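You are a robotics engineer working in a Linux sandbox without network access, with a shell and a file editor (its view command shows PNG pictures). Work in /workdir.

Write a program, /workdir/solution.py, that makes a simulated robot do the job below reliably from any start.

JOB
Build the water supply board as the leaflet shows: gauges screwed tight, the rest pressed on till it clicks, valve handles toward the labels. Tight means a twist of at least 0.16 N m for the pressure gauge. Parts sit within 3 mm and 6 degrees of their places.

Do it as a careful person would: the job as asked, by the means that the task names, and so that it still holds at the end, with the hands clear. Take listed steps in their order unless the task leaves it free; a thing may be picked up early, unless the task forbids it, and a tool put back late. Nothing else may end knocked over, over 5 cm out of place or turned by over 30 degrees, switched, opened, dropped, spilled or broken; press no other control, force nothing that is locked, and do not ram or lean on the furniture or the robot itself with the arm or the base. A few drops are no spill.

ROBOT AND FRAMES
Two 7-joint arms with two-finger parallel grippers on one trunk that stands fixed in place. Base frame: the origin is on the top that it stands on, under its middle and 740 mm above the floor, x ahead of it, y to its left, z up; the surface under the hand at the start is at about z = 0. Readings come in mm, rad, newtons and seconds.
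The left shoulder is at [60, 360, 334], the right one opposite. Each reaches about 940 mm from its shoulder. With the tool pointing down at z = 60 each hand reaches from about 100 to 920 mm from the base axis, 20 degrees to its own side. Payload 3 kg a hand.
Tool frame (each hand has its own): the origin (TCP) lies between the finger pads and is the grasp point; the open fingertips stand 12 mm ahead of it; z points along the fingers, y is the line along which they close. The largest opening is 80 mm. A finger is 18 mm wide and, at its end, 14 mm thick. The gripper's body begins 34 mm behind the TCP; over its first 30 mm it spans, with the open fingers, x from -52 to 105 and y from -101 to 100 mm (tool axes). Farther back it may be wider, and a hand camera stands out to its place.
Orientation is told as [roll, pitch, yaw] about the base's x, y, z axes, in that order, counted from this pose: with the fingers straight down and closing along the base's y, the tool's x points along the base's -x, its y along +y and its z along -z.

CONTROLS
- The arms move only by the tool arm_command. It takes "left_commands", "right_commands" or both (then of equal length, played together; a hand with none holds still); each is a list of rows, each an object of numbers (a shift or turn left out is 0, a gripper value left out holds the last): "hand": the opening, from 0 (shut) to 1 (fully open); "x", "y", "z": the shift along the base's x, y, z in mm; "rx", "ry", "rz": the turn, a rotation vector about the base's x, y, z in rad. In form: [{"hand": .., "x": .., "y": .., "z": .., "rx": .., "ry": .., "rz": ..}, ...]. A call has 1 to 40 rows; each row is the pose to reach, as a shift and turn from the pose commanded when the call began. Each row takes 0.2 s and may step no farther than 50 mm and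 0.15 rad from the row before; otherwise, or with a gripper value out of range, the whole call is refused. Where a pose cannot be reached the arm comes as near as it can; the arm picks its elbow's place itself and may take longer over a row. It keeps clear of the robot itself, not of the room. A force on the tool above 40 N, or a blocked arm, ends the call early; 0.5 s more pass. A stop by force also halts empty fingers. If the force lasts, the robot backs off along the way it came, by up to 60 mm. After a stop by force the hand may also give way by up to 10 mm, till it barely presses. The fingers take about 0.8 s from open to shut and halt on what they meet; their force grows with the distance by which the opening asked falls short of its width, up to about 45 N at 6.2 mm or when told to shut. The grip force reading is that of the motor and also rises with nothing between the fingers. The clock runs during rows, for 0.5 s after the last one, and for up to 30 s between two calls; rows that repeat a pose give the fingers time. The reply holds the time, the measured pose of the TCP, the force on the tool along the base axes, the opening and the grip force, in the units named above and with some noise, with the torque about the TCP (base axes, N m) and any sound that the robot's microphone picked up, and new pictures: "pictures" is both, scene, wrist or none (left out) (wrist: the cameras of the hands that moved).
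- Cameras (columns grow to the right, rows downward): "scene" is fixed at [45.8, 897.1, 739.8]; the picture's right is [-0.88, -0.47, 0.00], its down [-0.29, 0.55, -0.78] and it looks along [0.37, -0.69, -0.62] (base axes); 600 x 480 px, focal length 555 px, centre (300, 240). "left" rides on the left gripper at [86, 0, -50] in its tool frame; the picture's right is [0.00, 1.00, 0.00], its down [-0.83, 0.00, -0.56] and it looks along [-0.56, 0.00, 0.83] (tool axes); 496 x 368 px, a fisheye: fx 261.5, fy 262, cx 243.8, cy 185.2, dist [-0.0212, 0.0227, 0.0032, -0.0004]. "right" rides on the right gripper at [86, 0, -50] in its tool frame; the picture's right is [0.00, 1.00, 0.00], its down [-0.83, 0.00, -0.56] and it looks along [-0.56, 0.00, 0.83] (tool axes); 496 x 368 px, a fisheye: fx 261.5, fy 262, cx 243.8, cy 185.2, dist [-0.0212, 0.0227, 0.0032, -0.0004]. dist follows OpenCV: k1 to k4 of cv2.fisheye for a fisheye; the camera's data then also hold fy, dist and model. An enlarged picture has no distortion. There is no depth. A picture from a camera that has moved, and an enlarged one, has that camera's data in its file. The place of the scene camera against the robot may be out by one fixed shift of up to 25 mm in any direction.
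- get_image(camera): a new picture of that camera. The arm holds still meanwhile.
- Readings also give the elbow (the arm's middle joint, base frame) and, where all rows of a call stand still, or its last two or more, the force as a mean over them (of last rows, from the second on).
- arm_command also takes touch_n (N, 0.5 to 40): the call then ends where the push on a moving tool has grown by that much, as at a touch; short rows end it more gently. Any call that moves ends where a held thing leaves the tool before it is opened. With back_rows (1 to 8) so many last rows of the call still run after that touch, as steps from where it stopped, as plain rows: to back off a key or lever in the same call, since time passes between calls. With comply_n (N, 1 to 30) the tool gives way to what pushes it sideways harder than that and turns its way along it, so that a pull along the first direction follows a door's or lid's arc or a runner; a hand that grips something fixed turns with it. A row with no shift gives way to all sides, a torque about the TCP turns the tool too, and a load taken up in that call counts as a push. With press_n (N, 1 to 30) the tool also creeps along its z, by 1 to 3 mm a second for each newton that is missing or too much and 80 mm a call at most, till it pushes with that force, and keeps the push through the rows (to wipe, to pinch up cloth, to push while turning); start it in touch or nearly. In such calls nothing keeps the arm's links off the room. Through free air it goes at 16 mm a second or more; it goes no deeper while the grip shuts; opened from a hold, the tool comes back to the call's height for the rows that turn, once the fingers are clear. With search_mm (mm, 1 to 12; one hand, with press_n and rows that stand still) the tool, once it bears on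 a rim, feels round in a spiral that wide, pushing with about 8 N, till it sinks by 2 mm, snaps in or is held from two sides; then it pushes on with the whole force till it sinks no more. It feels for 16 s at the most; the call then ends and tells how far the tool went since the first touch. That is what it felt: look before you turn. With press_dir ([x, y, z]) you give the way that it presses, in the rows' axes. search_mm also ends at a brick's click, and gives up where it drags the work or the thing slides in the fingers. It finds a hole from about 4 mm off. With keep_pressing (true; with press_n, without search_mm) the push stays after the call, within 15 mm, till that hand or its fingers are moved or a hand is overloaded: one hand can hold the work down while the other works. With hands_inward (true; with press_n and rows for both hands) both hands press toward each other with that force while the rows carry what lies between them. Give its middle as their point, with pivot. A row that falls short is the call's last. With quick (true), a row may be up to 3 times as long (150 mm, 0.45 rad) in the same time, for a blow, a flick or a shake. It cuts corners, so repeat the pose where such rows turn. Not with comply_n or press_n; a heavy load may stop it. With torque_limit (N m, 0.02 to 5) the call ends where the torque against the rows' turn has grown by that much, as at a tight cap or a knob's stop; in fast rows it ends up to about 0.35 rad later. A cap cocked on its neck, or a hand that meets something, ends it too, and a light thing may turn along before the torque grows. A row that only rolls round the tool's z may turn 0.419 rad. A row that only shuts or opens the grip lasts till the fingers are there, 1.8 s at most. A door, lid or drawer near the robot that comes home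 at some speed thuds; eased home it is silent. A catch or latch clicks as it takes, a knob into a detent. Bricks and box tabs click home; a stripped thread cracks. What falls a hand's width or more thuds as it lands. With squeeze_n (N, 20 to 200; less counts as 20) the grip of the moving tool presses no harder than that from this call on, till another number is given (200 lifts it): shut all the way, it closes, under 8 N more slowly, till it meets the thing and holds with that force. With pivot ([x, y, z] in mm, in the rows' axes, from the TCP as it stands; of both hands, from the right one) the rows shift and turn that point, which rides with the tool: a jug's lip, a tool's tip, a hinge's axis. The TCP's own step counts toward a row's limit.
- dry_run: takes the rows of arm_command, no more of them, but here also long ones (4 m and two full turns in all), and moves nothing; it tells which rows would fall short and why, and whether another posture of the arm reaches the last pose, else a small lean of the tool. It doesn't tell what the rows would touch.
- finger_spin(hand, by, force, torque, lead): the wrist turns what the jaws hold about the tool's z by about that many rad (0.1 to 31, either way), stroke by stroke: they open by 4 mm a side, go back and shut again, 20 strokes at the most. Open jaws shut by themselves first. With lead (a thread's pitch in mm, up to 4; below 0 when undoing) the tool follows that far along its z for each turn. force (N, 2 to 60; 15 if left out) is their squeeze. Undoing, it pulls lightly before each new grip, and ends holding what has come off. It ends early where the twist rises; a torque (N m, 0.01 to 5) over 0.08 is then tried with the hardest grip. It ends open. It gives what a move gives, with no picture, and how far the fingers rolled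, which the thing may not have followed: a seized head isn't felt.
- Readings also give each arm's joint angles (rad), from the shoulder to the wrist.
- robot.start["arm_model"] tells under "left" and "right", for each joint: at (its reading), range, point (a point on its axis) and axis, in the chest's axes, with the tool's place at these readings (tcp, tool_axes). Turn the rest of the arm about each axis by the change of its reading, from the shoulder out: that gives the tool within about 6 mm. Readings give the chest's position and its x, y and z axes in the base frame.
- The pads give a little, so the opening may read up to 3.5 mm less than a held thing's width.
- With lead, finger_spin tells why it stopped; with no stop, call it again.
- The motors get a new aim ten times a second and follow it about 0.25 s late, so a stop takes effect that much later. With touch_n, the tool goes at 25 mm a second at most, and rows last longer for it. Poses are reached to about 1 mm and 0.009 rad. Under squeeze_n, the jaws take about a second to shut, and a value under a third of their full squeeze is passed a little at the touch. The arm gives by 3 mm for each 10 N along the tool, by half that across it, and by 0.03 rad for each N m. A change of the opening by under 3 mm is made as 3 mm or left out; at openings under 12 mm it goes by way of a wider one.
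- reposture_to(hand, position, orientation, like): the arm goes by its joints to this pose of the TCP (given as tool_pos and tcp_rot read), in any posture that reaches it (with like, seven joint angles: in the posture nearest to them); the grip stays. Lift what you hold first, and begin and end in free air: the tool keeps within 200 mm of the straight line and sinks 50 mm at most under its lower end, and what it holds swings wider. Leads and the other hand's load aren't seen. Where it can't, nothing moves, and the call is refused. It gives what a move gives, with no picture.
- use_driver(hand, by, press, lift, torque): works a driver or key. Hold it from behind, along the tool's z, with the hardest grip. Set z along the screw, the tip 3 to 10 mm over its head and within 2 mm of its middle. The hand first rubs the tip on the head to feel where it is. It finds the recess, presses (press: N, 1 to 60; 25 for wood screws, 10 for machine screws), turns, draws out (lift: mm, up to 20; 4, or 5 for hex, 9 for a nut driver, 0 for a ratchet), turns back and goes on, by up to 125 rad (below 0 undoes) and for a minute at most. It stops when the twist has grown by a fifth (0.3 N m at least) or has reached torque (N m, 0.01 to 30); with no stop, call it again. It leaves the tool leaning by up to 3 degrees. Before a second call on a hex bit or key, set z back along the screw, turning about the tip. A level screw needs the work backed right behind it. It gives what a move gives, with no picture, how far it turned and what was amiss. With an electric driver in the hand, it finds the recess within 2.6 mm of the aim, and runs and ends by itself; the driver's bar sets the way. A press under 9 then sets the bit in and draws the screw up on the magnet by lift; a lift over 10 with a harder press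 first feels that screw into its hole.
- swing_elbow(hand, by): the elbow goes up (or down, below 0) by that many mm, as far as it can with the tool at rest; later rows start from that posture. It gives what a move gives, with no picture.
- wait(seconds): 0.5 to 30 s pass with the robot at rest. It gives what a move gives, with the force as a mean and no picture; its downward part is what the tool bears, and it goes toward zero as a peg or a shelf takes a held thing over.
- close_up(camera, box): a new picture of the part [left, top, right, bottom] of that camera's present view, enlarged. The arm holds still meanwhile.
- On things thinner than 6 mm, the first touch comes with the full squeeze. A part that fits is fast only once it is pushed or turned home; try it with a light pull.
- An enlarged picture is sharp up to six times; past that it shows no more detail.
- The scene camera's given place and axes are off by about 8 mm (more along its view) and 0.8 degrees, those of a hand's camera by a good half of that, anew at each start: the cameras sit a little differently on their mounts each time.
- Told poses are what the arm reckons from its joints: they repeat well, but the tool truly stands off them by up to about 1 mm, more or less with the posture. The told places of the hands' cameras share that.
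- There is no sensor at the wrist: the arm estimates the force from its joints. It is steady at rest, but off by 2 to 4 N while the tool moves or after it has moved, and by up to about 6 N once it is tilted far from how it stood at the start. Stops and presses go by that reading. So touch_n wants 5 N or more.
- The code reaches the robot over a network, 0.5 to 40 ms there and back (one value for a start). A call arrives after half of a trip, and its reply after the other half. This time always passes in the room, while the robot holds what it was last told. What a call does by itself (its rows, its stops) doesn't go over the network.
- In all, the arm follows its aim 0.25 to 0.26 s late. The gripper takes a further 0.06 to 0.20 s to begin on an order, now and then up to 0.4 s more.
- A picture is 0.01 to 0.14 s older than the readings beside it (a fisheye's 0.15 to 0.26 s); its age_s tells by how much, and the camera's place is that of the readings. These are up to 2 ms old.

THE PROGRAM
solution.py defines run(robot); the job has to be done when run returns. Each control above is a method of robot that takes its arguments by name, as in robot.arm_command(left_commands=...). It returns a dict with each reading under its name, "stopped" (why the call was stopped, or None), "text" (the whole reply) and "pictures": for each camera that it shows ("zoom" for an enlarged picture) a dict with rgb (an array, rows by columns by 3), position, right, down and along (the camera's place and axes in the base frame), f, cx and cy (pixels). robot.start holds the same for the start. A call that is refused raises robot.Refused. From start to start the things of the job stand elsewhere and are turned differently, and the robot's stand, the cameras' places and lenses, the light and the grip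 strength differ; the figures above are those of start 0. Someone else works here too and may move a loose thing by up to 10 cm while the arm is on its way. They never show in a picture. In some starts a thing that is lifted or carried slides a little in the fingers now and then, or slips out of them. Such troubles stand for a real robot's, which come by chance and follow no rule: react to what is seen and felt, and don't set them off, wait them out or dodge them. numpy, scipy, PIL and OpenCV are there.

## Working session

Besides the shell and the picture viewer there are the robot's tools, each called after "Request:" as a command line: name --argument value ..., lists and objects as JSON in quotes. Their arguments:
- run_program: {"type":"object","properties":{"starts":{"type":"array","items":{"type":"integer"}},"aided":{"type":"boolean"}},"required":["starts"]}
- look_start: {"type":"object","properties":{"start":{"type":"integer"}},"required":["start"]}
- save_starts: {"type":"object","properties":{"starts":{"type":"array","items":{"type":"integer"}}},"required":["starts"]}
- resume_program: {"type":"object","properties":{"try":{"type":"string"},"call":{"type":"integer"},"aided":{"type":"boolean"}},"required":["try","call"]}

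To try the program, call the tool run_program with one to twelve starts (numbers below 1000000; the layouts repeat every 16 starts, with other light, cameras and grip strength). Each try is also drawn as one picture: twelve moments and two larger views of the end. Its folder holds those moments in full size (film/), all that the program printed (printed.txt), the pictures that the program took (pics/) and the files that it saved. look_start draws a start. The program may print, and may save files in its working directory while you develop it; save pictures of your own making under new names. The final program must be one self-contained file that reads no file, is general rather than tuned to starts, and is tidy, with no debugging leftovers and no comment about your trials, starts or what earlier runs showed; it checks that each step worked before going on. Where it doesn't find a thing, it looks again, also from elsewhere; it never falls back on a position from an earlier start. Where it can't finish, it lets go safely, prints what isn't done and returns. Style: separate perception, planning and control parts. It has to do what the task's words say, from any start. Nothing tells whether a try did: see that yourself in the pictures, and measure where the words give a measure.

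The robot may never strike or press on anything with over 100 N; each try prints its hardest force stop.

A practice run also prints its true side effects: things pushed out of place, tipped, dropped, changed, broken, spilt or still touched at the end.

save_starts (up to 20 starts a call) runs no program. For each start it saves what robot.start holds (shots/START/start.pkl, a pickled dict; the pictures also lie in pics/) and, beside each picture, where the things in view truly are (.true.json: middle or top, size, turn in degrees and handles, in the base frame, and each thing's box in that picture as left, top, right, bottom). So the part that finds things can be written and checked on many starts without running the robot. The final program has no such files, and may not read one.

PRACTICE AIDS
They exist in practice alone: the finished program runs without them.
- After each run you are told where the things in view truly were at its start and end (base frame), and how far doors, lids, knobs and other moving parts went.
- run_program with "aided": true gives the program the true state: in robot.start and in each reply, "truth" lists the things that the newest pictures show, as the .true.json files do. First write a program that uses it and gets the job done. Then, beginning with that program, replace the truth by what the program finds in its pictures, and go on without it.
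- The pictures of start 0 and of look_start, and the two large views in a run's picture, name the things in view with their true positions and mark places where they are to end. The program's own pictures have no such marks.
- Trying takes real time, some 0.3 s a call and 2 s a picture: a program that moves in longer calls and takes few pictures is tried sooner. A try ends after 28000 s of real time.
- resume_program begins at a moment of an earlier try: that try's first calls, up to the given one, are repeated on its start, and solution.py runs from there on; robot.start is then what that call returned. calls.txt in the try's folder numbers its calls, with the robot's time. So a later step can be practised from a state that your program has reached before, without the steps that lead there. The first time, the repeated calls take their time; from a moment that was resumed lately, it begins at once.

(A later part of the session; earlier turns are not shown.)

```bash
cd /workdir; cat src/30_vision.py; cat dev/t_r1.py; cat dev/cases.py | head -50; cat dev/jb.py
```

```text
# ======================================================================================================
# Perception: pictures, colours and the fitting of models
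# ======================================================================================================

@dataclass
class Calibration:
    """What is learnt about a camera: how it sits off its mount, and its colour cast."""
    offset: np.ndarray = field(default_factory=lambda: np.zeros(6))
    cast: np.ndarray = field(default_factory=lambda: np.zeros(3))


class View:
    """A hand camera's picture, with the tool's pose at the time, and the robot as it then stood in the way."""

    def __init__(self, picture, tool, calibration, cover=NOTHING):
        self.rgb = np.ascontiguousarray(picture['rgb'])
        self.tool, self.calibration, self.cover = tool, calibration, cover
        self.focal = np.array([picture['f'], picture.get('fy', picture['f'])], float)
        self.middle = np.array([picture['cx'], picture['cy']], float) - 0.5
        self.lens = picture.get('dist') if picture.get('model') == 'fisheye' else None
        self.size = np.array(self.rgb.shape[1::-1])
        self.level = np.log(np.median(self.rgb[::4, ::4, 1]) + 6.0)
        self.update()

    def update(self):
        self.frame = self.tool @ CAMERA_MOUNT @ nudge(self.calibration.offset)
        self.eye = self.frame[:3, 3]

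    def uncovered(self):
        view = copy.copy(self)
        view.cover = NOTHING
        return view

    def project(self, points):
        q = (points - self.eye) @ self.frame[:3, :3]
        if self.lens is None:
            return q[..., :2] / np.maximum(q[..., 2:], 1e-3) * self.focal + self.middle
        angle = np.minimum(np.arctan2(np.linalg.norm(q[..., :2], axis=-1), q[..., 2]), 1.6)
        radius = angle * np.polyval([*self.lens[::-1], 1], angle ** 2)
        return unit(q[..., :2]) * radius[..., None] * self.focal + self.middle

    def shows(self, points, border=2):
        uv = self.project(points)
        return ((uv >= border) & (uv <= self.size - 1 - border)).all(-1)

    def hides(self, points):
        return self.cover.blocks(self.eye, points)

    def grain(self, point):
        """The size of a pixel at that point."""
        return np.linalg.norm(point - self.eye) / self.focal[0]

    def sample(self, points, blur=0.0):
        """The colours at a two-dimensional array of points, blurred by so many pixels."""
        uv = self.project(points).astype(np.float32)
        rgb = cv2.GaussianBlur(self.rgb, (0, 0), blur) if blur > 0.5 else self.rgb
        return cv2.remap(rgb, uv[..., 0], uv[..., 1], cv2.INTER_LINEAR, borderMode=cv2.BORDER_REPLICATE)

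    def colours(self, points, blur=0.0):
        return classify(self.sample(points, blur), self.calibration.cast, self.level)


def classify(rgb, cast, level):
    """How much each pixel looks like each material, from 0 to 1."""
    logs = np.log(rgb + np.float32(6)) - cast.astype(np.float32)
    red, yellow = logs[..., 0] - logs[..., 1], logs[..., 1] - logs[..., 2]
    light = logs[..., 1] - np.float32(level)
    glare = ramp(rgb[..., 0].astype(np.float32), 235, 252)
    plain = ramp(np.hypot(red, yellow), 0.45, 0.2)
    brass = ramp(yellow - red + 0.15 * glare, 0.18, 0.42) * ramp(yellow + 0.3 * glare, 0.3, 0.5)
    return {'brass': brass,
            'bore': np.maximum(brass, ramp(light, -0.4, -1.0)),
            'copper': ramp(red, 0.3, 0.45) * ramp(yellow, 0.12, 0.3) * ramp(yellow - red, 0.35, 0.15),
            'red': ramp(red - 0.8 * yellow, 0.2, 0.5),
            'blue': ramp(-red - yellow, 0.25, 0.55),
            'wood': ramp(red + yellow, 0.15, 0.35) * ramp(red + yellow, 0.95, 0.7),
            'black': ramp(light, 0.0, -0.9) * plain,
            'white': ramp(light, -0.1, 0.5) * plain,
            'paper': ramp(red + yellow, 0.42, 0.12)}


def outlines(body, eye, project):
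    """The solids from far to near, boards first, each with the corners on its outline and their projections."""
    found = []
    depth = np.linalg.norm(body.centres - eye, axis=1) + [1e4 * (s.colour == 'wood') for s in body.solids]
    for k in np.argsort(-depth):
        solid = body.solids[k]
        flat = project(solid.corners)
        hull = cv2.convexHull(flat.astype(np.float32), returnPoints=False)[:, 0]
        found.append((solid, solid.corners[hull], flat[hull]))
    return found


def outline_points(body, others, view, spacing):
    """Points on the visible colour edges of a body: place, outward direction, colours inside and outside."""
    middle = body.centres.mean(0)
    ahead, size = middle - view.eye, np.linalg.norm(body.corners() - middle, axis=1).max()
    axes = axes_from(ahead, view.frame[:3, 0])

    def project(points):
        q = (points - view.eye) @ axes
        return q[:, :2] / np.maximum(q[:, 2:], 1.0) * np.linalg.norm(ahead)

    drawn = outlines(body + others.in_line(view.eye, middle, 1.5 * size), view.eye, project)
    own = {id(solid) for solid in body.solids}
    points, outward, owner = [], [], []
    for k, (solid, corners, flat) in enumerate(drawn):
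        if id(solid) in own and solid.colour != 'grey':
            run = np.cumsum(np.linalg.norm(np.roll(flat, -1, 0) - flat, axis=1))
            marks = np.arange(spacing / 2, run[-1], spacing)
            side = np.searchsorted(run, marks)
            part = (run[side] - marks) / np.diff(run, prepend=0)[side]
            start, end = corners[side], corners[(side + 1) % len(corners)]
            points.append(end + (start - end) * part[:, None])
            outward.append(unit(np.cross(end - start, points[-1] - view.eye)))
            owner += [k] * len(marks)
    points, outward, owner = np.concatenate(points), np.concatenate(outward), np.array(owner)
    probes = project(np.concatenate([points - 0.2 * outward, points + 0.7 * outward]))
    front = np.full(len(probes), -1)
    for k, (_, _, flat) in enumerate(drawn):
        sides = np.roll(flat, -1, 0) - flat
        normals = np.stack([sides[:, 1], -sides[:, 0]], 1)
        front[(probes @ normals.T <= (normals * flat).sum(1)).all(1)] = k
    inner, outer = front.reshape(2, -1)
    names = np.array([solid.colour for solid, _, _ in drawn] + [''])
    keep = (inner <= owner) & (outer < owner) & (names[outer] != names[owner]) & view.shows(points, 4)
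    keep &= ~view.hides(points)
    return points[keep], outward[keep], names[owner[keep]], names[outer[keep]]


@dataclass
class Edges:
    """Outline points of a model, and where a picture shows the matching edges."""
    view: View
    points: np.ndarray
    pixels: np.ndarray
    normals: np.ndarray
    strength: np.ndarray
    noise: float

    def misfit(self, motion):
        """How far each point lies from its edge once the model has made this motion."""
        return ((self.view.project(carry(motion, self.points)) - self.pixels) * self.normals).sum(1)


DARK_RIM = 0.35  # Brass darkens toward its outline, and so looks this much smaller than it is.


def find_edges(body, others, view, span, spacing):
    """Looks for the edge of each outline point within span of it."""
    grain = view.grain(body.centres.mean(0))
    points, outward, inside, outside = outline_points(body, others, view, max(spacing, 1.5 * grain))
    if len(points) < 6:
        return None
    step, width = max(0.5 * grain, span / 12), 4
    count = int(np.ceil(span / step)) + 1
    offsets = np.arange(0.5 - count - width, count + width) * step
    seen = view.colours(points[:, None] + outward[:, None] * offsets[:, None], max(0.6, 0.6 * step / grain))
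    profile = np.zeros((len(points), len(offsets)), np.float32)
    for colour, likeness in seen.items():
        profile[inside == colour] += likeness[inside == colour]
        profile[outside == colour] -= likeness[outside == colour]
    profile[np.isin(outside, list(seen))] /= 2
    kernel = np.array([[0.15, 0.25, 0.3, 0.3, -0.3, -0.3, -0.25, -0.15]], np.float32)
    drop = cv2.filter2D(profile, -1, kernel)[:, width:width + 2 * count + 1]
    places = np.arange(-count, count + 1) * step
    best = np.argmax((drop * (1 - 0.3 * (places / places[-1]) ** 2))[:, 1:-1], 1) + 1
    before, peak, after = (drop[np.arange(len(best)), best + k] for k in (-1, 0, 1))
    between = np.clip(0.5 * (after - before) / np.maximum(2 * peak - before - after, 1e-3), -1, 1)
    edge = points + outward * (places[best] + between * step + DARK_RIM * (inside == 'brass'))[:, None]
    along = np.cross(outward, unit(points - view.eye))
    pixels = view.project(edge)
    tangent, across = view.project(edge + along) - pixels, view.project(edge + outward) - pixels
    normals = np.stack([tangent[:, 1], -tangent[:, 0]], 1)
    normals /= (normals * across).sum(1, keepdims=True)
    return Edges(view, points, pixels, normals, np.clip(peak, 0, 1), np.hypot(0.3, 0.5 * grain))


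def solve(misfit, weights, scale, start, spread, rounds=3):
    """Robust Gauss-Newton steps from start; spread says how far each unknown is expected from zero."""
    x, deltas = start.copy(), np.diag(np.minimum(spread, 1.0) * 1e-3)
    slope = np.stack([(misfit(x + d) - misfit(x)) / d.sum() for d in deltas], 1)
    for _ in range(rounds):
        residual = misfit(x)
        w = weights / (1 + (residual / scale) ** 2)
        x -= np.linalg.solve(slope.T * w @ slope + np.diag(spread ** -2.0),
                             slope.T @ (w * residual) + x / spread ** 2)
    return x


def edge_weights(edges, span):
    """The weight of each edge, and the misfit at which it counts half."""
    weights = np.concatenate([ramp(e.strength, 0.1, 0.6) / e.noise ** 2 / 6 for e in edges])
    scale = np.concatenate([np.full(len(e.points), max(e.noise, span / 4)) for e in edges])
    return weights, scale


def agreement(edges, motion):
    """The share of the outline that the picture confirms."""
    close = ramp(np.abs(edges.misfit(motion)), 3 * edges.noise + 0.3, edges.noise + 0.3)
    return float(np.mean(close * ramp(edges.strength, 0.1, 0.4)))


def fit_pose(body, T, views, others, spread, spans=(6, 4, 2.5, 1.5), axes=None):
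    """Fits a body to the edges in the views, starting at pose T.

    spread is the leeway along and about the given axes (else the base's), about the body's middle.
    Several views may each be a little off, as the arms are. Returns the pose and how well the views agree.
    """
    pivot = pose(carry(T, body.centres.mean(0)), axes)
    local = inverse(pivot) @ T
    spacing = max(1.5, np.ptp(body.corners(), axis=0).max() / 60)
    spread = np.r_[spread, np.full(2 * len(views), 0.3 if len(views) > 1 else 0.001)]

    def placed(x, k):
        return pose(views[k].frame[:3, :2] @ x[6 + 2 * k:8 + 2 * k]) @ pivot @ nudge(x) @ local

    x, score = np.zeros(len(spread)), 0.0
    for span in spans:
        found = {k: find_edges(body.moved(placed(x, k)), others, view, span, spacing) for k, view in enumerate(views)}
        edges = {k: e for k, e in found.items() if e}
        if not edges:
            break
        back = {k: inverse(placed(x, k)) for k in edges}
        x = solve(lambda y: np.concatenate([e.misfit(placed(y, k) @ back[k]) for k, e in edges.items()]),
                  *edge_weights(edges.values(), span), x, spread)
        score = np.average([agreement(e, placed(x, k) @ back[k]) for k, e in edges.items()],
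                           weights=[len(e.points) for e in edges.values()])
    return pivot @ nudge(x) @ local, score


class Plan:
    """A square of a level plane, as a grid on which pictures and models are compared."""

    def __init__(self, centre, half, step):
        self.centre, self.step, self.count = np.asarray(centre, float), step, int(np.ceil(half / step))
        ticks = np.arange(-self.count, self.count + 1) * step
        self.points = self.centre + np.stack([*np.meshgrid(ticks, ticks), np.zeros((len(ticks),) * 2)], -1)

    def cell(self, points, eye):
        """Where the rays from the eye through the points meet the grid, in cells from its middle."""
        rays = points - eye
        hits = eye[:2] + rays[..., :2] * (self.centre[2] - eye[2]) / np.minimum(rays[..., 2:], -1.0)
        return (hits - self.centre[:2]) / self.step

    def draw(self, body, eye, palette, count=None):
        """A picture of a body on the grid, with a channel for each colour of the palette."""
        count = self.count if count is None else count
        canvas = np.zeros((2 * count + 1, 2 * count + 1, len(palette)), np.uint8)
        for solid, _, flat in outlines(body, eye, lambda points: self.cell(points, eye)):
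            paint = [1 if solid.colour == colour or colour == 'any' else 0 for colour in palette]
            cv2.fillConvexPoly(canvas, np.round(np.clip(flat + count, -2000, 2000) * 16).astype(np.int32),
                               paint, shift=4)
        return canvas

    def colours(self, view):
        return view.colours(self.points, 0.4 * self.step / view.grain(self.centre))
# perception regression: surveys and examines against the truth
import sys; exec(open('/workdir/dev/cases.py').read())
def dd(p): return '%s %s t%.0f c%.2f'%(p.kind.name,p.centre.round().astype(int).tolist(),tilt_of(p.pose),p.certainty)
for run in sys.argv[1:]:
    J=Job(run); t0=time.time(); ix=[i for _,t in J.surveys[0]['tiles'] for i in t]; tr=truths(J,ix)
    bench,_=run_survey(J,0)
    if not tr: print(run,'no truth',[dd(p) for p in bench.loose],flush=True); continue
    print(run,'survey %.0fs'%(time.time()-t0),'MISSED',[(k.name,c.round().tolist(),t) for k,c,t in tr if not any(p.kind is k and np.linalg.norm(p.centre-c)<10 for p in bench.loose)],
      'FALSE',[dd(p) for p in bench.loose if not any(p.kind is k and np.linalg.norm(p.centre-c)<10 for k,c,t in tr)],flush=True)
    seen=[]
    for n,kind,c,ix in examines(J):
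        if sum(np.linalg.norm(c-o)<5 for o in seen)>1: continue
        seen.append(c); tr=truths(J,ix); tile,found,kinds=run_examine(J,n,kind,c,ix)
        miss=[(k.name,x.round().tolist(),t) for k,x,t in tr if k in kinds and tile.holds(x,-5) and x[2]<55 and not any(p.kind is k and np.linalg.norm(p.centre-x)<5 for p in found)]
        false=[dd(p) for p in found if not any(p.kind is k and np.linalg.norm(p.centre-x)<5 for k,x,t in tr)]
        if miss or false: print('   examine',n,kind.name,c,'MISSED',miss,'FALSE',false,flush=True)
exec(open('/workdir/dev/jb.py').read())
import re
BY={k.name:k for k in KINDS_OF_PART}
def truths(J,ix):
    out=[]
    for i in ix:
        for t in J.log[i]['truth'] or []:
            if t['name'] in KINDS and not any(o[0] is KINDS[t['name']] and np.linalg.norm(o[1]-t['centre'])<6 for o in out): out.append((KINDS[t['name']],np.array(t['centre']),t['tilt']))
    return out
def snap_at(J,n): return max([k for k,s in enumerate(J.snaps) if s['n']<=n] or [0])
def views_of(J,ix,bench):
    V=[J.view(i) for i in ix]
    for v in V: v.cover=v.cover+bench.furniture()
    return V
def examines(J):
    L=open(J.dir+'/log.txt').read().split('\n')
    for a,l in enumerate(L):
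        m=re.match(r' *(\d+) .* examine <(.*) (\[.*\]) t(\d+)> \w+$',l)
        if m:
            end=next(int(x.split()[0]) for x in L[a+1:] if re.search(r' = <|examine .* !!',x)); n=int(m[1])
            ix=[i for i,e in enumerate(J.log) if n<e['n']<=end]
            if ix: yield n,BY[m[2]],np.array(eval(m[3]),float),ix
class FakeCrew: pass
def run_survey(J,k):
    S=J.surveys[k]; ix=[i for _,t in S['tiles'] for i in t]; n=J.log[ix[0]]['n']; bench=J.bench(snap_at(J,n))
    whole=len(S['tiles'])>12; bench.loose=[] if k==0 else [p for p in bench.loose if p.kind in FITTINGS]
    if k==0: bench.fitted={}; bench.pegboard=NOTHING
    V=dict(zip(ix,views_of(J,ix,bench))); tiles=[]
    half=105 if np.abs(S['tiles'][0][0]-S['tiles'][1][0]).max()>190 else 85
    for c,t in S['tiles']: T=Tile(c,half,NOTHING); T.views=[V[i] for i in t]; tiles.append(T)
    crew=FakeCrew(); crew.bench=bench; Scout(crew).interpret(tiles,whole); return bench,ix
def run_examine(J,n,kind,c,ix):
    bench=J.bench(snap_at(J,n)); tile=Tile(c,kind.radius+45,NOTHING); tile.views=views_of(J,ix,bench)
    kinds=FITTINGS if kind in FITTINGS else [kind]; tr=truths(J,ix)
    bench.loose=[p for p in bench.loose if not (p.kind in kinds and tile.holds(p.centre)) and not (p.kind is kind and kind not in FITTINGS)]
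    return tile,tile.parts(tile.views,bench.things(),kinds),kinds
exec(open('/workdir/dev/lib.py').read())
class Job:
    def __init__(s,run):
        s.dir=sorted(glob.glob(f'/workdir/runs/{run}*'))[-1]; D=pickle.load(open(s.dir+'/job.pkl','rb')); s.log,s.fits,s.surveys,s.calls=D['log'],D['fits'],D['surveys'],D.get('calls')
        s.snaps=pickle.load(open(s.dir+'/snaps.pkl','rb')); s.cal={h:Calibration(*map(np.copy,s.snaps[0]['cal'][h])) for h in HANDS}; s.board=s.snaps[0]['board']
    def view(s,i,cover=None,cal=None):
        e=s.log[i]; pic=dict(e['pic'],rgb=cv2.imdecode(e['pic']['rgb'],1))
        v=View(pic,s.tool(i),(cal or s.cal)[e['cam']],cover_of(e['state'])+TRUNK if cover is None else cover); v.index=i; v.cam=e['cam']; return v
    def tool(s,i,h=None):
        e=s.log[i]; st=e['state']; h=h or e['cam']
        return pose(st[h+'_tool_pos'],Rotation.from_euler('xyz',st[h+'_tcp_rot']).as_matrix())@FINGERS_DOWN
    def fit(s,k):
        f=s.fits[k]; return dict(f,body=unplain(f['body']),others=unplain(f['others']),views=[s.view(v[0],unplain(v[3])) for v in f['views']])
    def show(s,k,size=400,T=None,half=None):
        f=s.fit(k); b=f['body'].moved(f['T1'] if T is None else T); c=b.corners(); 
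        return [overlay(v,[b],((c.min(0)+c.max(0))/2,half or 0.75*np.ptp(c,axis=0).max()),size,f['others']) for v in f['views']]
    def bench(s,k):
        n=s.snaps[k]; b=Bench(n['board']); b.pegboard=unplain(n['peg']); by={x.name:x for x in KINDS_OF_PART}
        b.loose=[Part(by[a],T) for a,T in n['loose']]; b.fitted={PLACES[i]:Part(PLACES[i].kind,T) for i,T in n['fitted'].items()}; return b
def unplain(l): return Body(Solid(*a) for a in l)
def recal(J):
    for c in J.cal.values(): c.offset=np.zeros(6)
    n=[i for i,e in enumerate(J.log) if e['tag']=='close_up'][:16]
    J.board,sc=calibrate(J.board,[J.view(i) for i in n]); return J.board
def kind_of(f):
    return next(k for k in KINDS_OF_PART if len(k.body.solids)==len(f['body'].solids) and all(a.colour==b.colour for a,b in zip(k.body.solids,f['body'].solids)))
def truth_for(J,i,p):
    ts=[t for t in J.log[i]['truth'] or [] if KINDS.get(t['name']) is p.kind]
    return min(ts,key=lambda t:np.linalg.norm(p.centre-t['centre'])) if ts else None
```

```bash
cd /workdir; ls; wc -l src/*.py; ls runs | tail -20; cat dev/mk.sh; cat dev/j2.sh
```

```text
__pycache__
dev
log.txt
my
pics
runs
shots
solution.py
src
start0
    14 src/00_head.py
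   185 src/10_geometry.py
   235 src/20_models.py
    87 src/25_kinematics.py
   259 src/30_vision.py
   375 src/35_perception.py
   610 src/40_planning.py
   259 src/50_control.py
   593 src/60_job.py
  2617 total
036_start71
036_start72
036_start73
036_start74
036_start75
036_start76
036_start77
036_start78
037_start40
037_start45
037_start46
037_start48
037_start56
037_start59
037_start62
037_start63
037_start72
037_start73
037_start77
037_start79
#!/bin/bash
cd /workdir; cat src/*.py dev/hooks.py "$@" > solution.py; python -m py_compile solution.py && wc -l solution.py
cd /workdir; export OMP_NUM_THREADS=1 OPENBLAS_NUM_THREADS=1; (timeout 570 python dev/t_j2.py 0 1 2 3 4 5 6 7 > my/ga.txt 2>&1 & timeout 570 python dev/t_j2.py 8 9 10 11 12 13 14 15 > my/gb.txt 2>&1; wait); cat my/ga.txt my/gb.txt | cut -c1-250
```

```bash
cd /workdir; cat src/00_head.py src/10_geometry.py src/20_models.py
```

```text
"""Builds the water supply board: headers into their clips, then end stops and gauges, then valves.

Lengths are in mm, angles in rad and poses are 4 x 4 matrices in the base frame.
The file runs from the general to the particular: geometry, models, perception, planning, control, job.
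"""
import copy
import itertools
from dataclasses import dataclass, field, replace
from functools import lru_cache

import cv2
import numpy as np
from scipy.sparse.csgraph import dijkstra
from scipy.spatial.transform import Rotation


# ======================================================================================================
# Geometry
# ======================================================================================================

EX, EY, UP = np.eye(3)
DEG = np.pi / 180


def unit(v):
    v = np.asarray(v, float)
    return v / (np.linalg.norm(v, axis=-1, keepdims=True) + 1e-12)


def pose(position=(0, 0, 0), axes=None):
    T = np.eye(4)
    T[:3, 3] = position
    if axes is not None:
        T[:3, :3] = axes
    return T


def shift(x=0.0, y=0.0, z=0.0):
    return pose((x, y, z))


def turn(axis, angle):
    return pose(axes=Rotation.from_rotvec(np.asarray(axis, float) * angle).as_matrix())


def nudge(six):
    """The pose of a shift and a rotation vector."""
    return pose(six[:3], Rotation.from_rotvec(six[3:6]).as_matrix())


def axes_from(z, x):
    """Axes with this z, and with x as near as can be to the given one."""
    z = unit(z)
    x = unit(x - z * np.dot(x, z))
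    return np.stack([x, np.cross(z, x), z], 1)


def inverse(T):
    return pose(-T[:3, :3].T @ T[:3, 3], T[:3, :3].T)


def carry(T, points):
    """Points moved by a pose, or by each pose of a stack."""
    points = np.asarray(points, float)
    if points.ndim == 1:
        return T[..., :3, :3] @ points + T[..., :3, 3]
    return points @ np.swapaxes(T[..., :3, :3], -1, -2) + T[..., None, :3, 3]


def heading(direction):
    return np.arctan2(direction[1], direction[0])


def angle_between(a, b):
    return np.arccos(np.clip(unit(a) @ unit(b), -1, 1))


def difference(A, B):
    """The shift and the rotation vector, in base axes, that lead from pose A to pose B."""
    return B[:3, 3] - A[:3, 3], Rotation.from_matrix(B[:3, :3] @ A[:3, :3].T).as_rotvec()


def roll_pitch_yaw(T):
    yaw = heading(T[:3, 0])
    R = turn(UP, -yaw) @ T
    return np.array([np.arctan2(-R[1, 2], R[1, 1]), np.arctan2(-R[2, 0], R[0, 0]), yaw])


def ramp(value, low, high):
    return np.clip((value - low) / (high - low), 0, 1)


@dataclass
class Solid:
    """A convex piece: its corners give its outline, a box or a cylinder round it gives its bulk."""
    colour: str
    corners: np.ndarray
    frame: np.ndarray
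    half: np.ndarray
    is_round: bool

    def moved(self, T):
        return Solid(self.colour, carry(T, self.corners), T @ self.frame, self.half, self.is_round)

    def skin(self, spacing):
        """Points spread over the surface of the bulk."""
        ticks = [np.linspace(-h, h, int(np.ceil(2 * h / spacing)) + 1) for h in self.half]
        grid = np.stack(np.meshgrid(*ticks), -1).reshape(-1, 3)
        grid = grid[np.isclose(np.abs(grid), self.half).any(1)]
        if self.is_round:
            grid[:, :2] = unit(grid[:, :2]) * np.abs(grid[:, :2]).max(1, keepdims=True)
        return carry(self.frame, grid)


def block(colour, x, y, z):
    """A box given by its extent along each axis."""
    low, high = np.array([x, y, z], float).T
    return Solid(colour, np.array(list(itertools.product(x, y, z)), float), pose((low + high) / 2),
                 (high - low) / 2, False)


def lathe(colour, *profile, sides=24):
    """A solid of revolution about z, given by (z, radius) pairs."""
    angles = (np.arange(sides) + 0.5) * 2 * np.pi / sides
    corners = np.array([(r * np.cos(a), r * np.sin(a), z) for z, r in profile for a in angles])
    heights, radii = np.array(profile, float).T
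    half = np.array([radii.max(), radii.max(), np.ptp(heights) / 2])
    return Solid(colour, corners, shift(z=heights.min() + half[2]), half, True)


class Body:
    """A union of solids."""

    def __init__(self, solids):
        self.solids = list(solids)
        self.frames = np.array([s.frame for s in self.solids]).reshape(-1, 4, 4)
        self.halves = np.array([s.half for s in self.solids]).reshape(-1, 3)
        self.is_round = np.array([s.is_round for s in self.solids], bool)
        self.centres = self.frames[:, :3, 3]

    def __add__(self, other):
        return Body(self.solids + other.solids)

    def moved(self, T):
        return Body(s.moved(T) for s in self.solids)

    def grown(self, border):
        return Body(replace(s, half=s.half + border) for s in self.solids)

    def near(self, point, reach):
        gaps = np.linalg.norm(self.centres - point, axis=1) - np.linalg.norm(self.halves, axis=1)
        return Body(itertools.compress(self.solids, gaps < reach))

    def in_line(self, eye, point, reach):
        """The solids that the eye sees within reach of a point: before, beside or behind it."""
        rays, sight = self.centres - eye, point - eye
        sizes = np.arcsin((np.linalg.norm(self.halves, axis=1) / np.linalg.norm(rays, axis=1)).clip(0, 1))
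        apart = np.arccos((unit(rays) @ unit(sight)).clip(-1, 1)) - sizes
        return Body(itertools.compress(self.solids, apart < np.arctan(reach / np.linalg.norm(sight))))

    def corners(self):
        return np.concatenate([s.corners for s in self.solids])

    def skin(self, spacing):
        return np.concatenate([s.skin(spacing) for s in self.solids])

    def distance(self, points, reach=60.0):
        """The signed distance from each point to the bulk; exact up to reach."""
        flat = np.ascontiguousarray(points.reshape(-1, 3).T, np.float32)
        nearest = np.full(flat.shape[1], reach, np.float32)
        extents = np.einsum('kij,kj->ki', np.abs(self.frames[:, :3, :3]), self.halves) + reach
        low, high = (self.centres - extents).astype(np.float32), (self.centres + extents).astype(np.float32)
        for k in np.flatnonzero(((high > flat.min(1, initial=np.inf)) & (low < flat.max(1, initial=-np.inf))).all(1)):
            close = np.flatnonzero(((flat > low[k, :, None]) & (flat < high[k, :, None])).all(0))
            if len(close):
                axes = self.frames[k, :3, :3].T.astype(np.float32)
                x, y, z = np.abs(axes @ (flat[:, close] - self.centres[k, :, None].astype(np.float32)))
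                hx, hy, hz = self.halves[k].astype(np.float32)
                gaps = np.array((np.hypot(x, y) - hx, z - hz) if self.is_round[k] else (x - hx, y - hy, z - hz))
                gap = np.sqrt((np.maximum(gaps, 0) ** 2).sum(0)) + np.minimum(gaps.max(0), 0)
                nearest[close] = np.minimum(nearest[close], gap)
        return nearest.reshape(points.shape[:-1])

    def blocks(self, eye, points):
        """Whether the box round any solid lies between the eye and each point."""
        flat = points.reshape(-1, 3)
        rays = (flat - eye).astype(np.float32)
        hidden = np.zeros(len(flat), bool)
        for frame, half in zip(self.frames, self.halves):
            start = carry(inverse(frame), eye)
            if (np.abs(start) > half).any():
                steps = frame[:3, :3].T.astype(np.float32) @ rays.T + np.float32(1e-6)
                a, b = (((side * half - start).astype(np.float32)[:, None] / steps) for side in (-1, 1))
                entry, leave = np.minimum(a, b).max(0), np.maximum(a, b).min(0)
                hidden |= (entry < leave) & (entry < 1) & (entry > 0)
        return hidden.reshape(points.shape[:-1])


NOTHING = Body([])


# ======================================================================================================
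# Models: the parts, the workplace and the robot
# ======================================================================================================

# A fitting's frame has its origin in the mouth (a gauge's: the end of the thread) and z along its axis.
# A valve's handle stands out along x. A header's frame has its origin under its middle, z along the
# stubs and y toward the coloured end, like the board's.
STUB_Y = (48, -12, -72, -132)
PORT_Y = 118
STUB_TOP, PORT_TOP = 64, 46
ROW_X = {'blue': -56, 'red': 56}
VALVE_STUBS = {'red': (0, 2), 'blue': (0, 2, 3)}
BOARD_TOP, CLIP_FLOOR = 18, 30
GAUGE_PITCH, GAUGE_TORQUE, GAUGE_TURNS = 1.4, 0.3, 12.0
ALONG_X, ALONG_Y = turn(EY, np.pi / 2), turn(EX, -np.pi / 2)


def bar(colour, start, end):
    """A length of a header's octagonal bar."""
    radius = 14 / np.cos(np.pi / 8)
    return lathe(colour, (start, radius), (end, radius), sides=8).moved(shift(z=14) @ ALONG_Y)


def header_body(colour):
    cuts = (-172, -102, -42, 18, 83, 148)
    solids = [bar('brass', a, b) for a, b in zip(cuts, cuts[1:])] + [bar(colour, 148, 172)]
    solids += [block(colour, (-4, 4), (y - 10, y + 10), (28, 28.2)) for y in (83, 18, -42, -102)]
    solids.append(lathe('brass', (28, 11), (PORT_TOP, 11)).moved(shift(y=PORT_Y)))
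    for y in STUB_Y:
        solids.append(lathe('brass', (28, 11.2), (34, 11.2), sides=6).moved(shift(y=y) @ turn(UP, np.pi / 6)))
        solids.append(lathe('copper', (34, 8), (62.5, 8), (STUB_TOP, 6.7)).moved(shift(y=y)))
    return Body(solids)


SOCKET = [lathe('bore', (-0.1, 8), (0, 8)), lathe('grey', (0, 11.1), (2.4, 11.1)),
          lathe('brass', (2.4, 11.4), (3, 12), (22, 12))]


def valve_body(colour):
    return Body(SOCKET + [lathe('brass', (22, 12), (29, 13.2), (35, 13.5), (41, 13), (46, 11)),
                          lathe('brass', (46, 10.8), (63.4, 10.8)),
                          lathe('brass', (63.4, 5.9), (78, 5.9)),
                          lathe('brass', (13, 4), (21, 4), sides=12).moved(shift(z=35) @ ALONG_X),
                          block(colour, (21.3, 29.3), (-18.3, 18.3), (29.7, 40.5))])


STOP_BODY = Body(SOCKET + [lathe('brass', (22, 12.3), (26, 12.2), (31, 8.3))])
GAUGE_BODY = Body([lathe('brass', (0, 6.4), (13, 6.4)),
                   lathe('brass', (13, 7.6), (21, 7.6)),
                   lathe('black', (21, 23), (22, 24), (43, 24), (44, 23)),
                   lathe('white', (44, 21.8), (44.1, 21.8))])


def all_round(count, *orientations):
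    return [turn(UP, yaw) @ R for R in orientations for yaw in np.arange(count) * 2 * np.pi / count]


@dataclass(eq=False)
class Kind:
    """A kind of part.

    colours says how much each colour counts in recognising it; a match must reach least_score by its colours
    and least_certainty by its outline. rests are the ways it comes to lie and leans the turns that may come
    on top. upright is the point and width of the hold from above by which it is fitted. The other ways to hold
    it are (point, width, merit): grips close across its axis and pinches along it.
    """
    name: str
    body: Body
    colours: dict
    least_score: float
    least_certainty: float
    rests: list
    leans: list
    upright: tuple
    grips: list
    pinches: list
    is_round: bool = False

    def __post_init__(self):
        corners = self.body.corners()
        self.middle = (corners.min(0) + corners.max(0)) / 2
        self.radius = np.linalg.norm(corners - self.middle, axis=1).max()
        self.height = corners[:, 2].max()
        skin = self.body.skin(12)
        self.samples = skin[np.unique(np.round(skin / 16), axis=0, return_index=True)[1]]


def stretch(width, *heights, merit=0.0):
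    """Ways to hold a part on its axis, each a little worse than the one before."""
    return [((0, 0, z), width, merit - 0.25 * rank) for rank, z in enumerate(heights)]


STANDING, HEAD_DOWN = np.eye(4), turn(EY, np.pi)
VALVE_ON_SIDE = [turn(EY, 94 * DEG) @ turn(UP, side * 104 * DEG) for side in (1, -1)]
VALVE_ON_HANDLE = [turn(EY, tilt * DEG) for tilt in (122, 58)]
HEADERS = {colour: Kind(f'{colour} header', header_body(colour), {'brass': 1, 'copper': 1, colour: 2}, 350, 0.3,
                        all_round(72, STANDING), [turn(EY, roll * DEG) for roll in (0, 45, -45, 91, -91)],
                        ((0, STUB_Y[1], 50.5), 16), [((0, STUB_Y[1], 50.5), 16, 0.0)], [])
           for colour in ROW_X}
VALVES = {colour: Kind(f'{colour} valve', valve_body(colour), {'brass': 1, colour: 3}, 140, 0.38,
                       all_round(24, *VALVE_ON_SIDE, *VALVE_ON_HANDLE) + all_round(12, STANDING),
                       [turn(EX, end + lean) for end in (0, np.pi) for lean in (0, 0.3, -0.3)],
                       ((0, 0, 58), 24), stretch(24, 14, 10, 6, 55, 59) + stretch(11.6, 76, merit=-1.25),
                       [((26, y, 35), 12, -3.0) for y in (-10, 10)])
          for colour in ROW_X}
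STOP = Kind('end stop', STOP_BODY, {'brass': 1, 'bore': 1}, 15, 0.45,
            all_round(12, ALONG_X, turn(EY, 130 * DEG)) + [STANDING, HEAD_DOWN], [],
            ((0, 0, 24), 24), stretch(24, 7, 11, 15) + stretch(24, 21, 3, merit=-3),
            stretch(31, 15.5, merit=-3), is_round=True)
GAUGE = Kind('gauge', GAUGE_BODY, {'black': 1, 'white': 1, 'brass': 2}, 100, 0.38,
             all_round(12, ALONG_X, turn(EY, 50 * DEG)) + [STANDING, HEAD_DOWN], [],
             ((0, 0, 35), 48), stretch(48, 27, 23, 32) + stretch(48, 40, merit=-4) + stretch(13, 6, merit=-6),
             stretch(44, 22, merit=-3), is_round=True)
FITTINGS = (*VALVES.values(), GAUGE, STOP)
KINDS_OF_PART = (*HEADERS.values(), *FITTINGS)


@dataclass(eq=False)
class Part:
    kind: Kind
    pose: np.ndarray
    certainty: float = 1.0

    @property
    def body(self):
        return self.kind.body.moved(self.pose)

    @property
    def centre(self):
        return carry(self.pose, self.kind.middle)


@dataclass(eq=False)
class Place:
    """Where a part belongs: its row, and its pose and the top of what it goes on, in that row's header."""
    name: str
    kind: Kind
    row: str
    seat: np.ndarray
    rim: float


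def stub_place(kind, row, k):
    return Place(f'{kind.name} on stub {k + 1} of the {row} header', kind, row,
                 shift(0, STUB_Y[k], 42.5) @ turn(UP, np.pi), STUB_TOP)


def gauge_place(row):
    return Place(f'gauge on the {row} header', GAUGE, row, shift(0, PORT_Y, 37), PORT_TOP)


# The leaflet's steps, in its order. The row next to the leaflet comes last, which keeps the gap between them open.
STEPS = ([Place(f'{row} header', HEADERS[row], row, np.eye(4), 20) for row in ROW_X],
         [place for row in ROW_X
          for place in (*(stub_place(STOP, row, k) for k in range(4) if k not in VALVE_STUBS[row]), gauge_place(row))],
         [stub_place(VALVES[row], row, k) for row in ROW_X for k in VALVE_STUBS[row]])
PLACES = sum(STEPS, [])
HEADER_PLACES = {place.row: place for place in STEPS[0]}


def label(colour, x, y, length):
    return block(colour, (x - 9, x + 9), (y - length / 2, y + length / 2), (BOARD_TOP + 0.4, BOARD_TOP + 0.5))


BOARD_LABELS = Body([label(colour if k in VALVE_STUBS[colour] else 'paper', x - 42, y, 46)
                     for colour, x in ROW_X.items() for k, y in enumerate(STUB_Y)]
                    + [label(colour, x - 36, 145, 60) for colour, x in ROW_X.items()])
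BOARD_BASE = Body([block('wood', (-115, 115), (-205, 205), (0, BOARD_TOP))]
                  + [block(colour, (x - 20.5, x + 20.5), (y - 8, y + 8), (BOARD_TOP, 50))
                     for colour, x in ROW_X.items() for y in (83, -102)]
                  + [block('grey', (x - 16, x + 16), (y - 4, y + 4), (BOARD_TOP, 48))
                     for x in ROW_X.values() for y in (176.4, -176.4)])
PEGBOARD_TOP = 9
PEGBOARD_PLATE = Body([block('wood', (-133, 133), (-100, 100), (0, PEGBOARD_TOP))])
PEGBOARD = PEGBOARD_PLATE + Body(
    lathe('wood', (PEGBOARD_TOP, radius), (21, radius), sides=12).moved(shift(x, y))
    for x, radius, ys in ((-99, 7, (-66, 0, 66)), (-33, 7, (0, 66)), (33, 7, (-66, 0, 66)), (99, 16, (-66, 66)))
    for y in ys)

# The bench in the board's frame. The leaflet is a plinth, a sheet and its prop, with room for how they may stand.
BENCH_LOW, BENCH_HIGH = np.array([-390, -620]), np.array([460, 620])
BENCH_TOP = Body([block('', (-390, 460), (-620, 620), (-40, 0))])
LEAFLET = Body([block('grey', (205, 415), (-225, 225), (0, 61)),
                block('grey', (-10, 18), (-228, 228), (0, 305)).moved(shift(221, 0, 62) @ turn(EY, 31 * DEG)),
                block('grey', (-10, 110), (-170, 170), (0, 300)).moved(shift(221, 0, 62) @ turn(EY, 27 * DEG))])
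NEXT_BENCH = Body([block('grey', (520, 1200), (-1000, 1000), (0, 400))])


FINGERTIP = 12
OPEN_PADS = Body(block('black', (-8.8, 8.8), ys, (-4.6, 10.2)) for ys in ((-49.7, -40.3), (40.3, 49.7)))


def hand_body(opening):
    """The hand in the tool frame, the four solids of its fingers first."""
    solids = []
    for side in (1, -1):
        def across(a, b):
            return sorted((side * (opening / 2 + a), side * (opening / 2 + b)))
        solids += [block('grey', (-9, 9), across(0, 15), (-7, 12)), block('grey', (-11, 11), across(9, 26), (-34, -7))]
    return Body(solids + [block('grey', (-18, 18), (-101, 101), (-50, -34)),
                          block('grey', (-31, 31), (-102, 102), (-110, -50)),
                          block('grey', (-52, -24), (-19, 19), (-78, -38)),
                          block('grey', (66, 105), (-17, 17), (-84, -43)),
                          block('grey', (28, 90), (-17, 17), (-104, -72))])


# Each arm in Craig's convention, its joint ranges, and balls (x, y, z, radius) that cover each link.
HANDS = ('left', 'right')
SIDE = {'left': 1, 'right': -1}
OTHER = {'left': 'right', 'right': 'left'}
LINK_LENGTH = (0, 0, 0, 82.5, -82.5, 0, 88)
LINK_OFFSET = (334, 0, 316, 0, 384, 0, 0)
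LINK_TWIST = np.array([0, -90, 90, 90, -90, 90, 90]) * DEG
JOINT_ZERO = np.array([0, 0, 0, 0, 0, np.pi, 0])
JOINT_LOW = np.array([-2.862, -1.727, -2.862, 0.105, -2.862, -0.575, -3.647])
JOINT_HIGH = np.array([2.862, 1.727, 2.862, 3.036, 2.862, 3.124, 2.076])
JOINT_SLACK = np.array([0.08, 0.08, 0.08, 0.13, 0.08, 0.08, 0.08])
FLANGE_TO_TOOL = shift(z=207.3) @ turn(UP, np.pi)
LINK_BALLS = {
    2: [(0, 0, 65, 65), (0, 0, -65, 65), (0, -90, 0, 65), (0, -160, 0, 62)],
    3: [(0, 0, -80, 62), (30, 0, -30, 62), (82, 50, 0, 62), (82, -50, 0, 62)],
    4: [(-50, 45, 0, 62), (-82, 95, 0, 62)],
    5: [(0, 0, -220, 62), (0, 0, -165, 70), (0, 70, -110, 45), (0, -70, -110, 45), (0, 80, -55, 45),
        (0, -80, -55, 45), (0, 70, 0, 60), (0, -70, 0, 60)],
    6: [(0, 0, 0, 60), (88, 35, 0, 58), (88, -15, 0, 58)],
    7: [(0, 0, 70, 52), (0, 55, 72, 38), (0, -55, 72, 38)],
    8: [(0, y, z, radius) for y in (-80, -40, 0, 40, 80) for z, radius in ((-82, 42), (-52, 30))]
       + [(-38, 0, -58, 28), (86, 0, -62, 30), (55, 0, -88, 28)]
       + [(0, y, -6, 24) for y in (-48, -16, 16, 48)]}
MAST = Body([block('grey', (-110, 48), (-32, 32), (0, 1000)), lathe('grey', (0, 50), (40, 50))])
ARM_FOOT = Body([lathe('grey', (0, 74), (70, 74)), lathe('grey', (70, 64), (280, 64)),
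                 lathe('grey', (200, 80), (395, 80)), block('grey', (-160, 20), (-95, 95), (0, 25)),
                 block('grey', (-160, 0), (-75, 75), (25, 130))])
```

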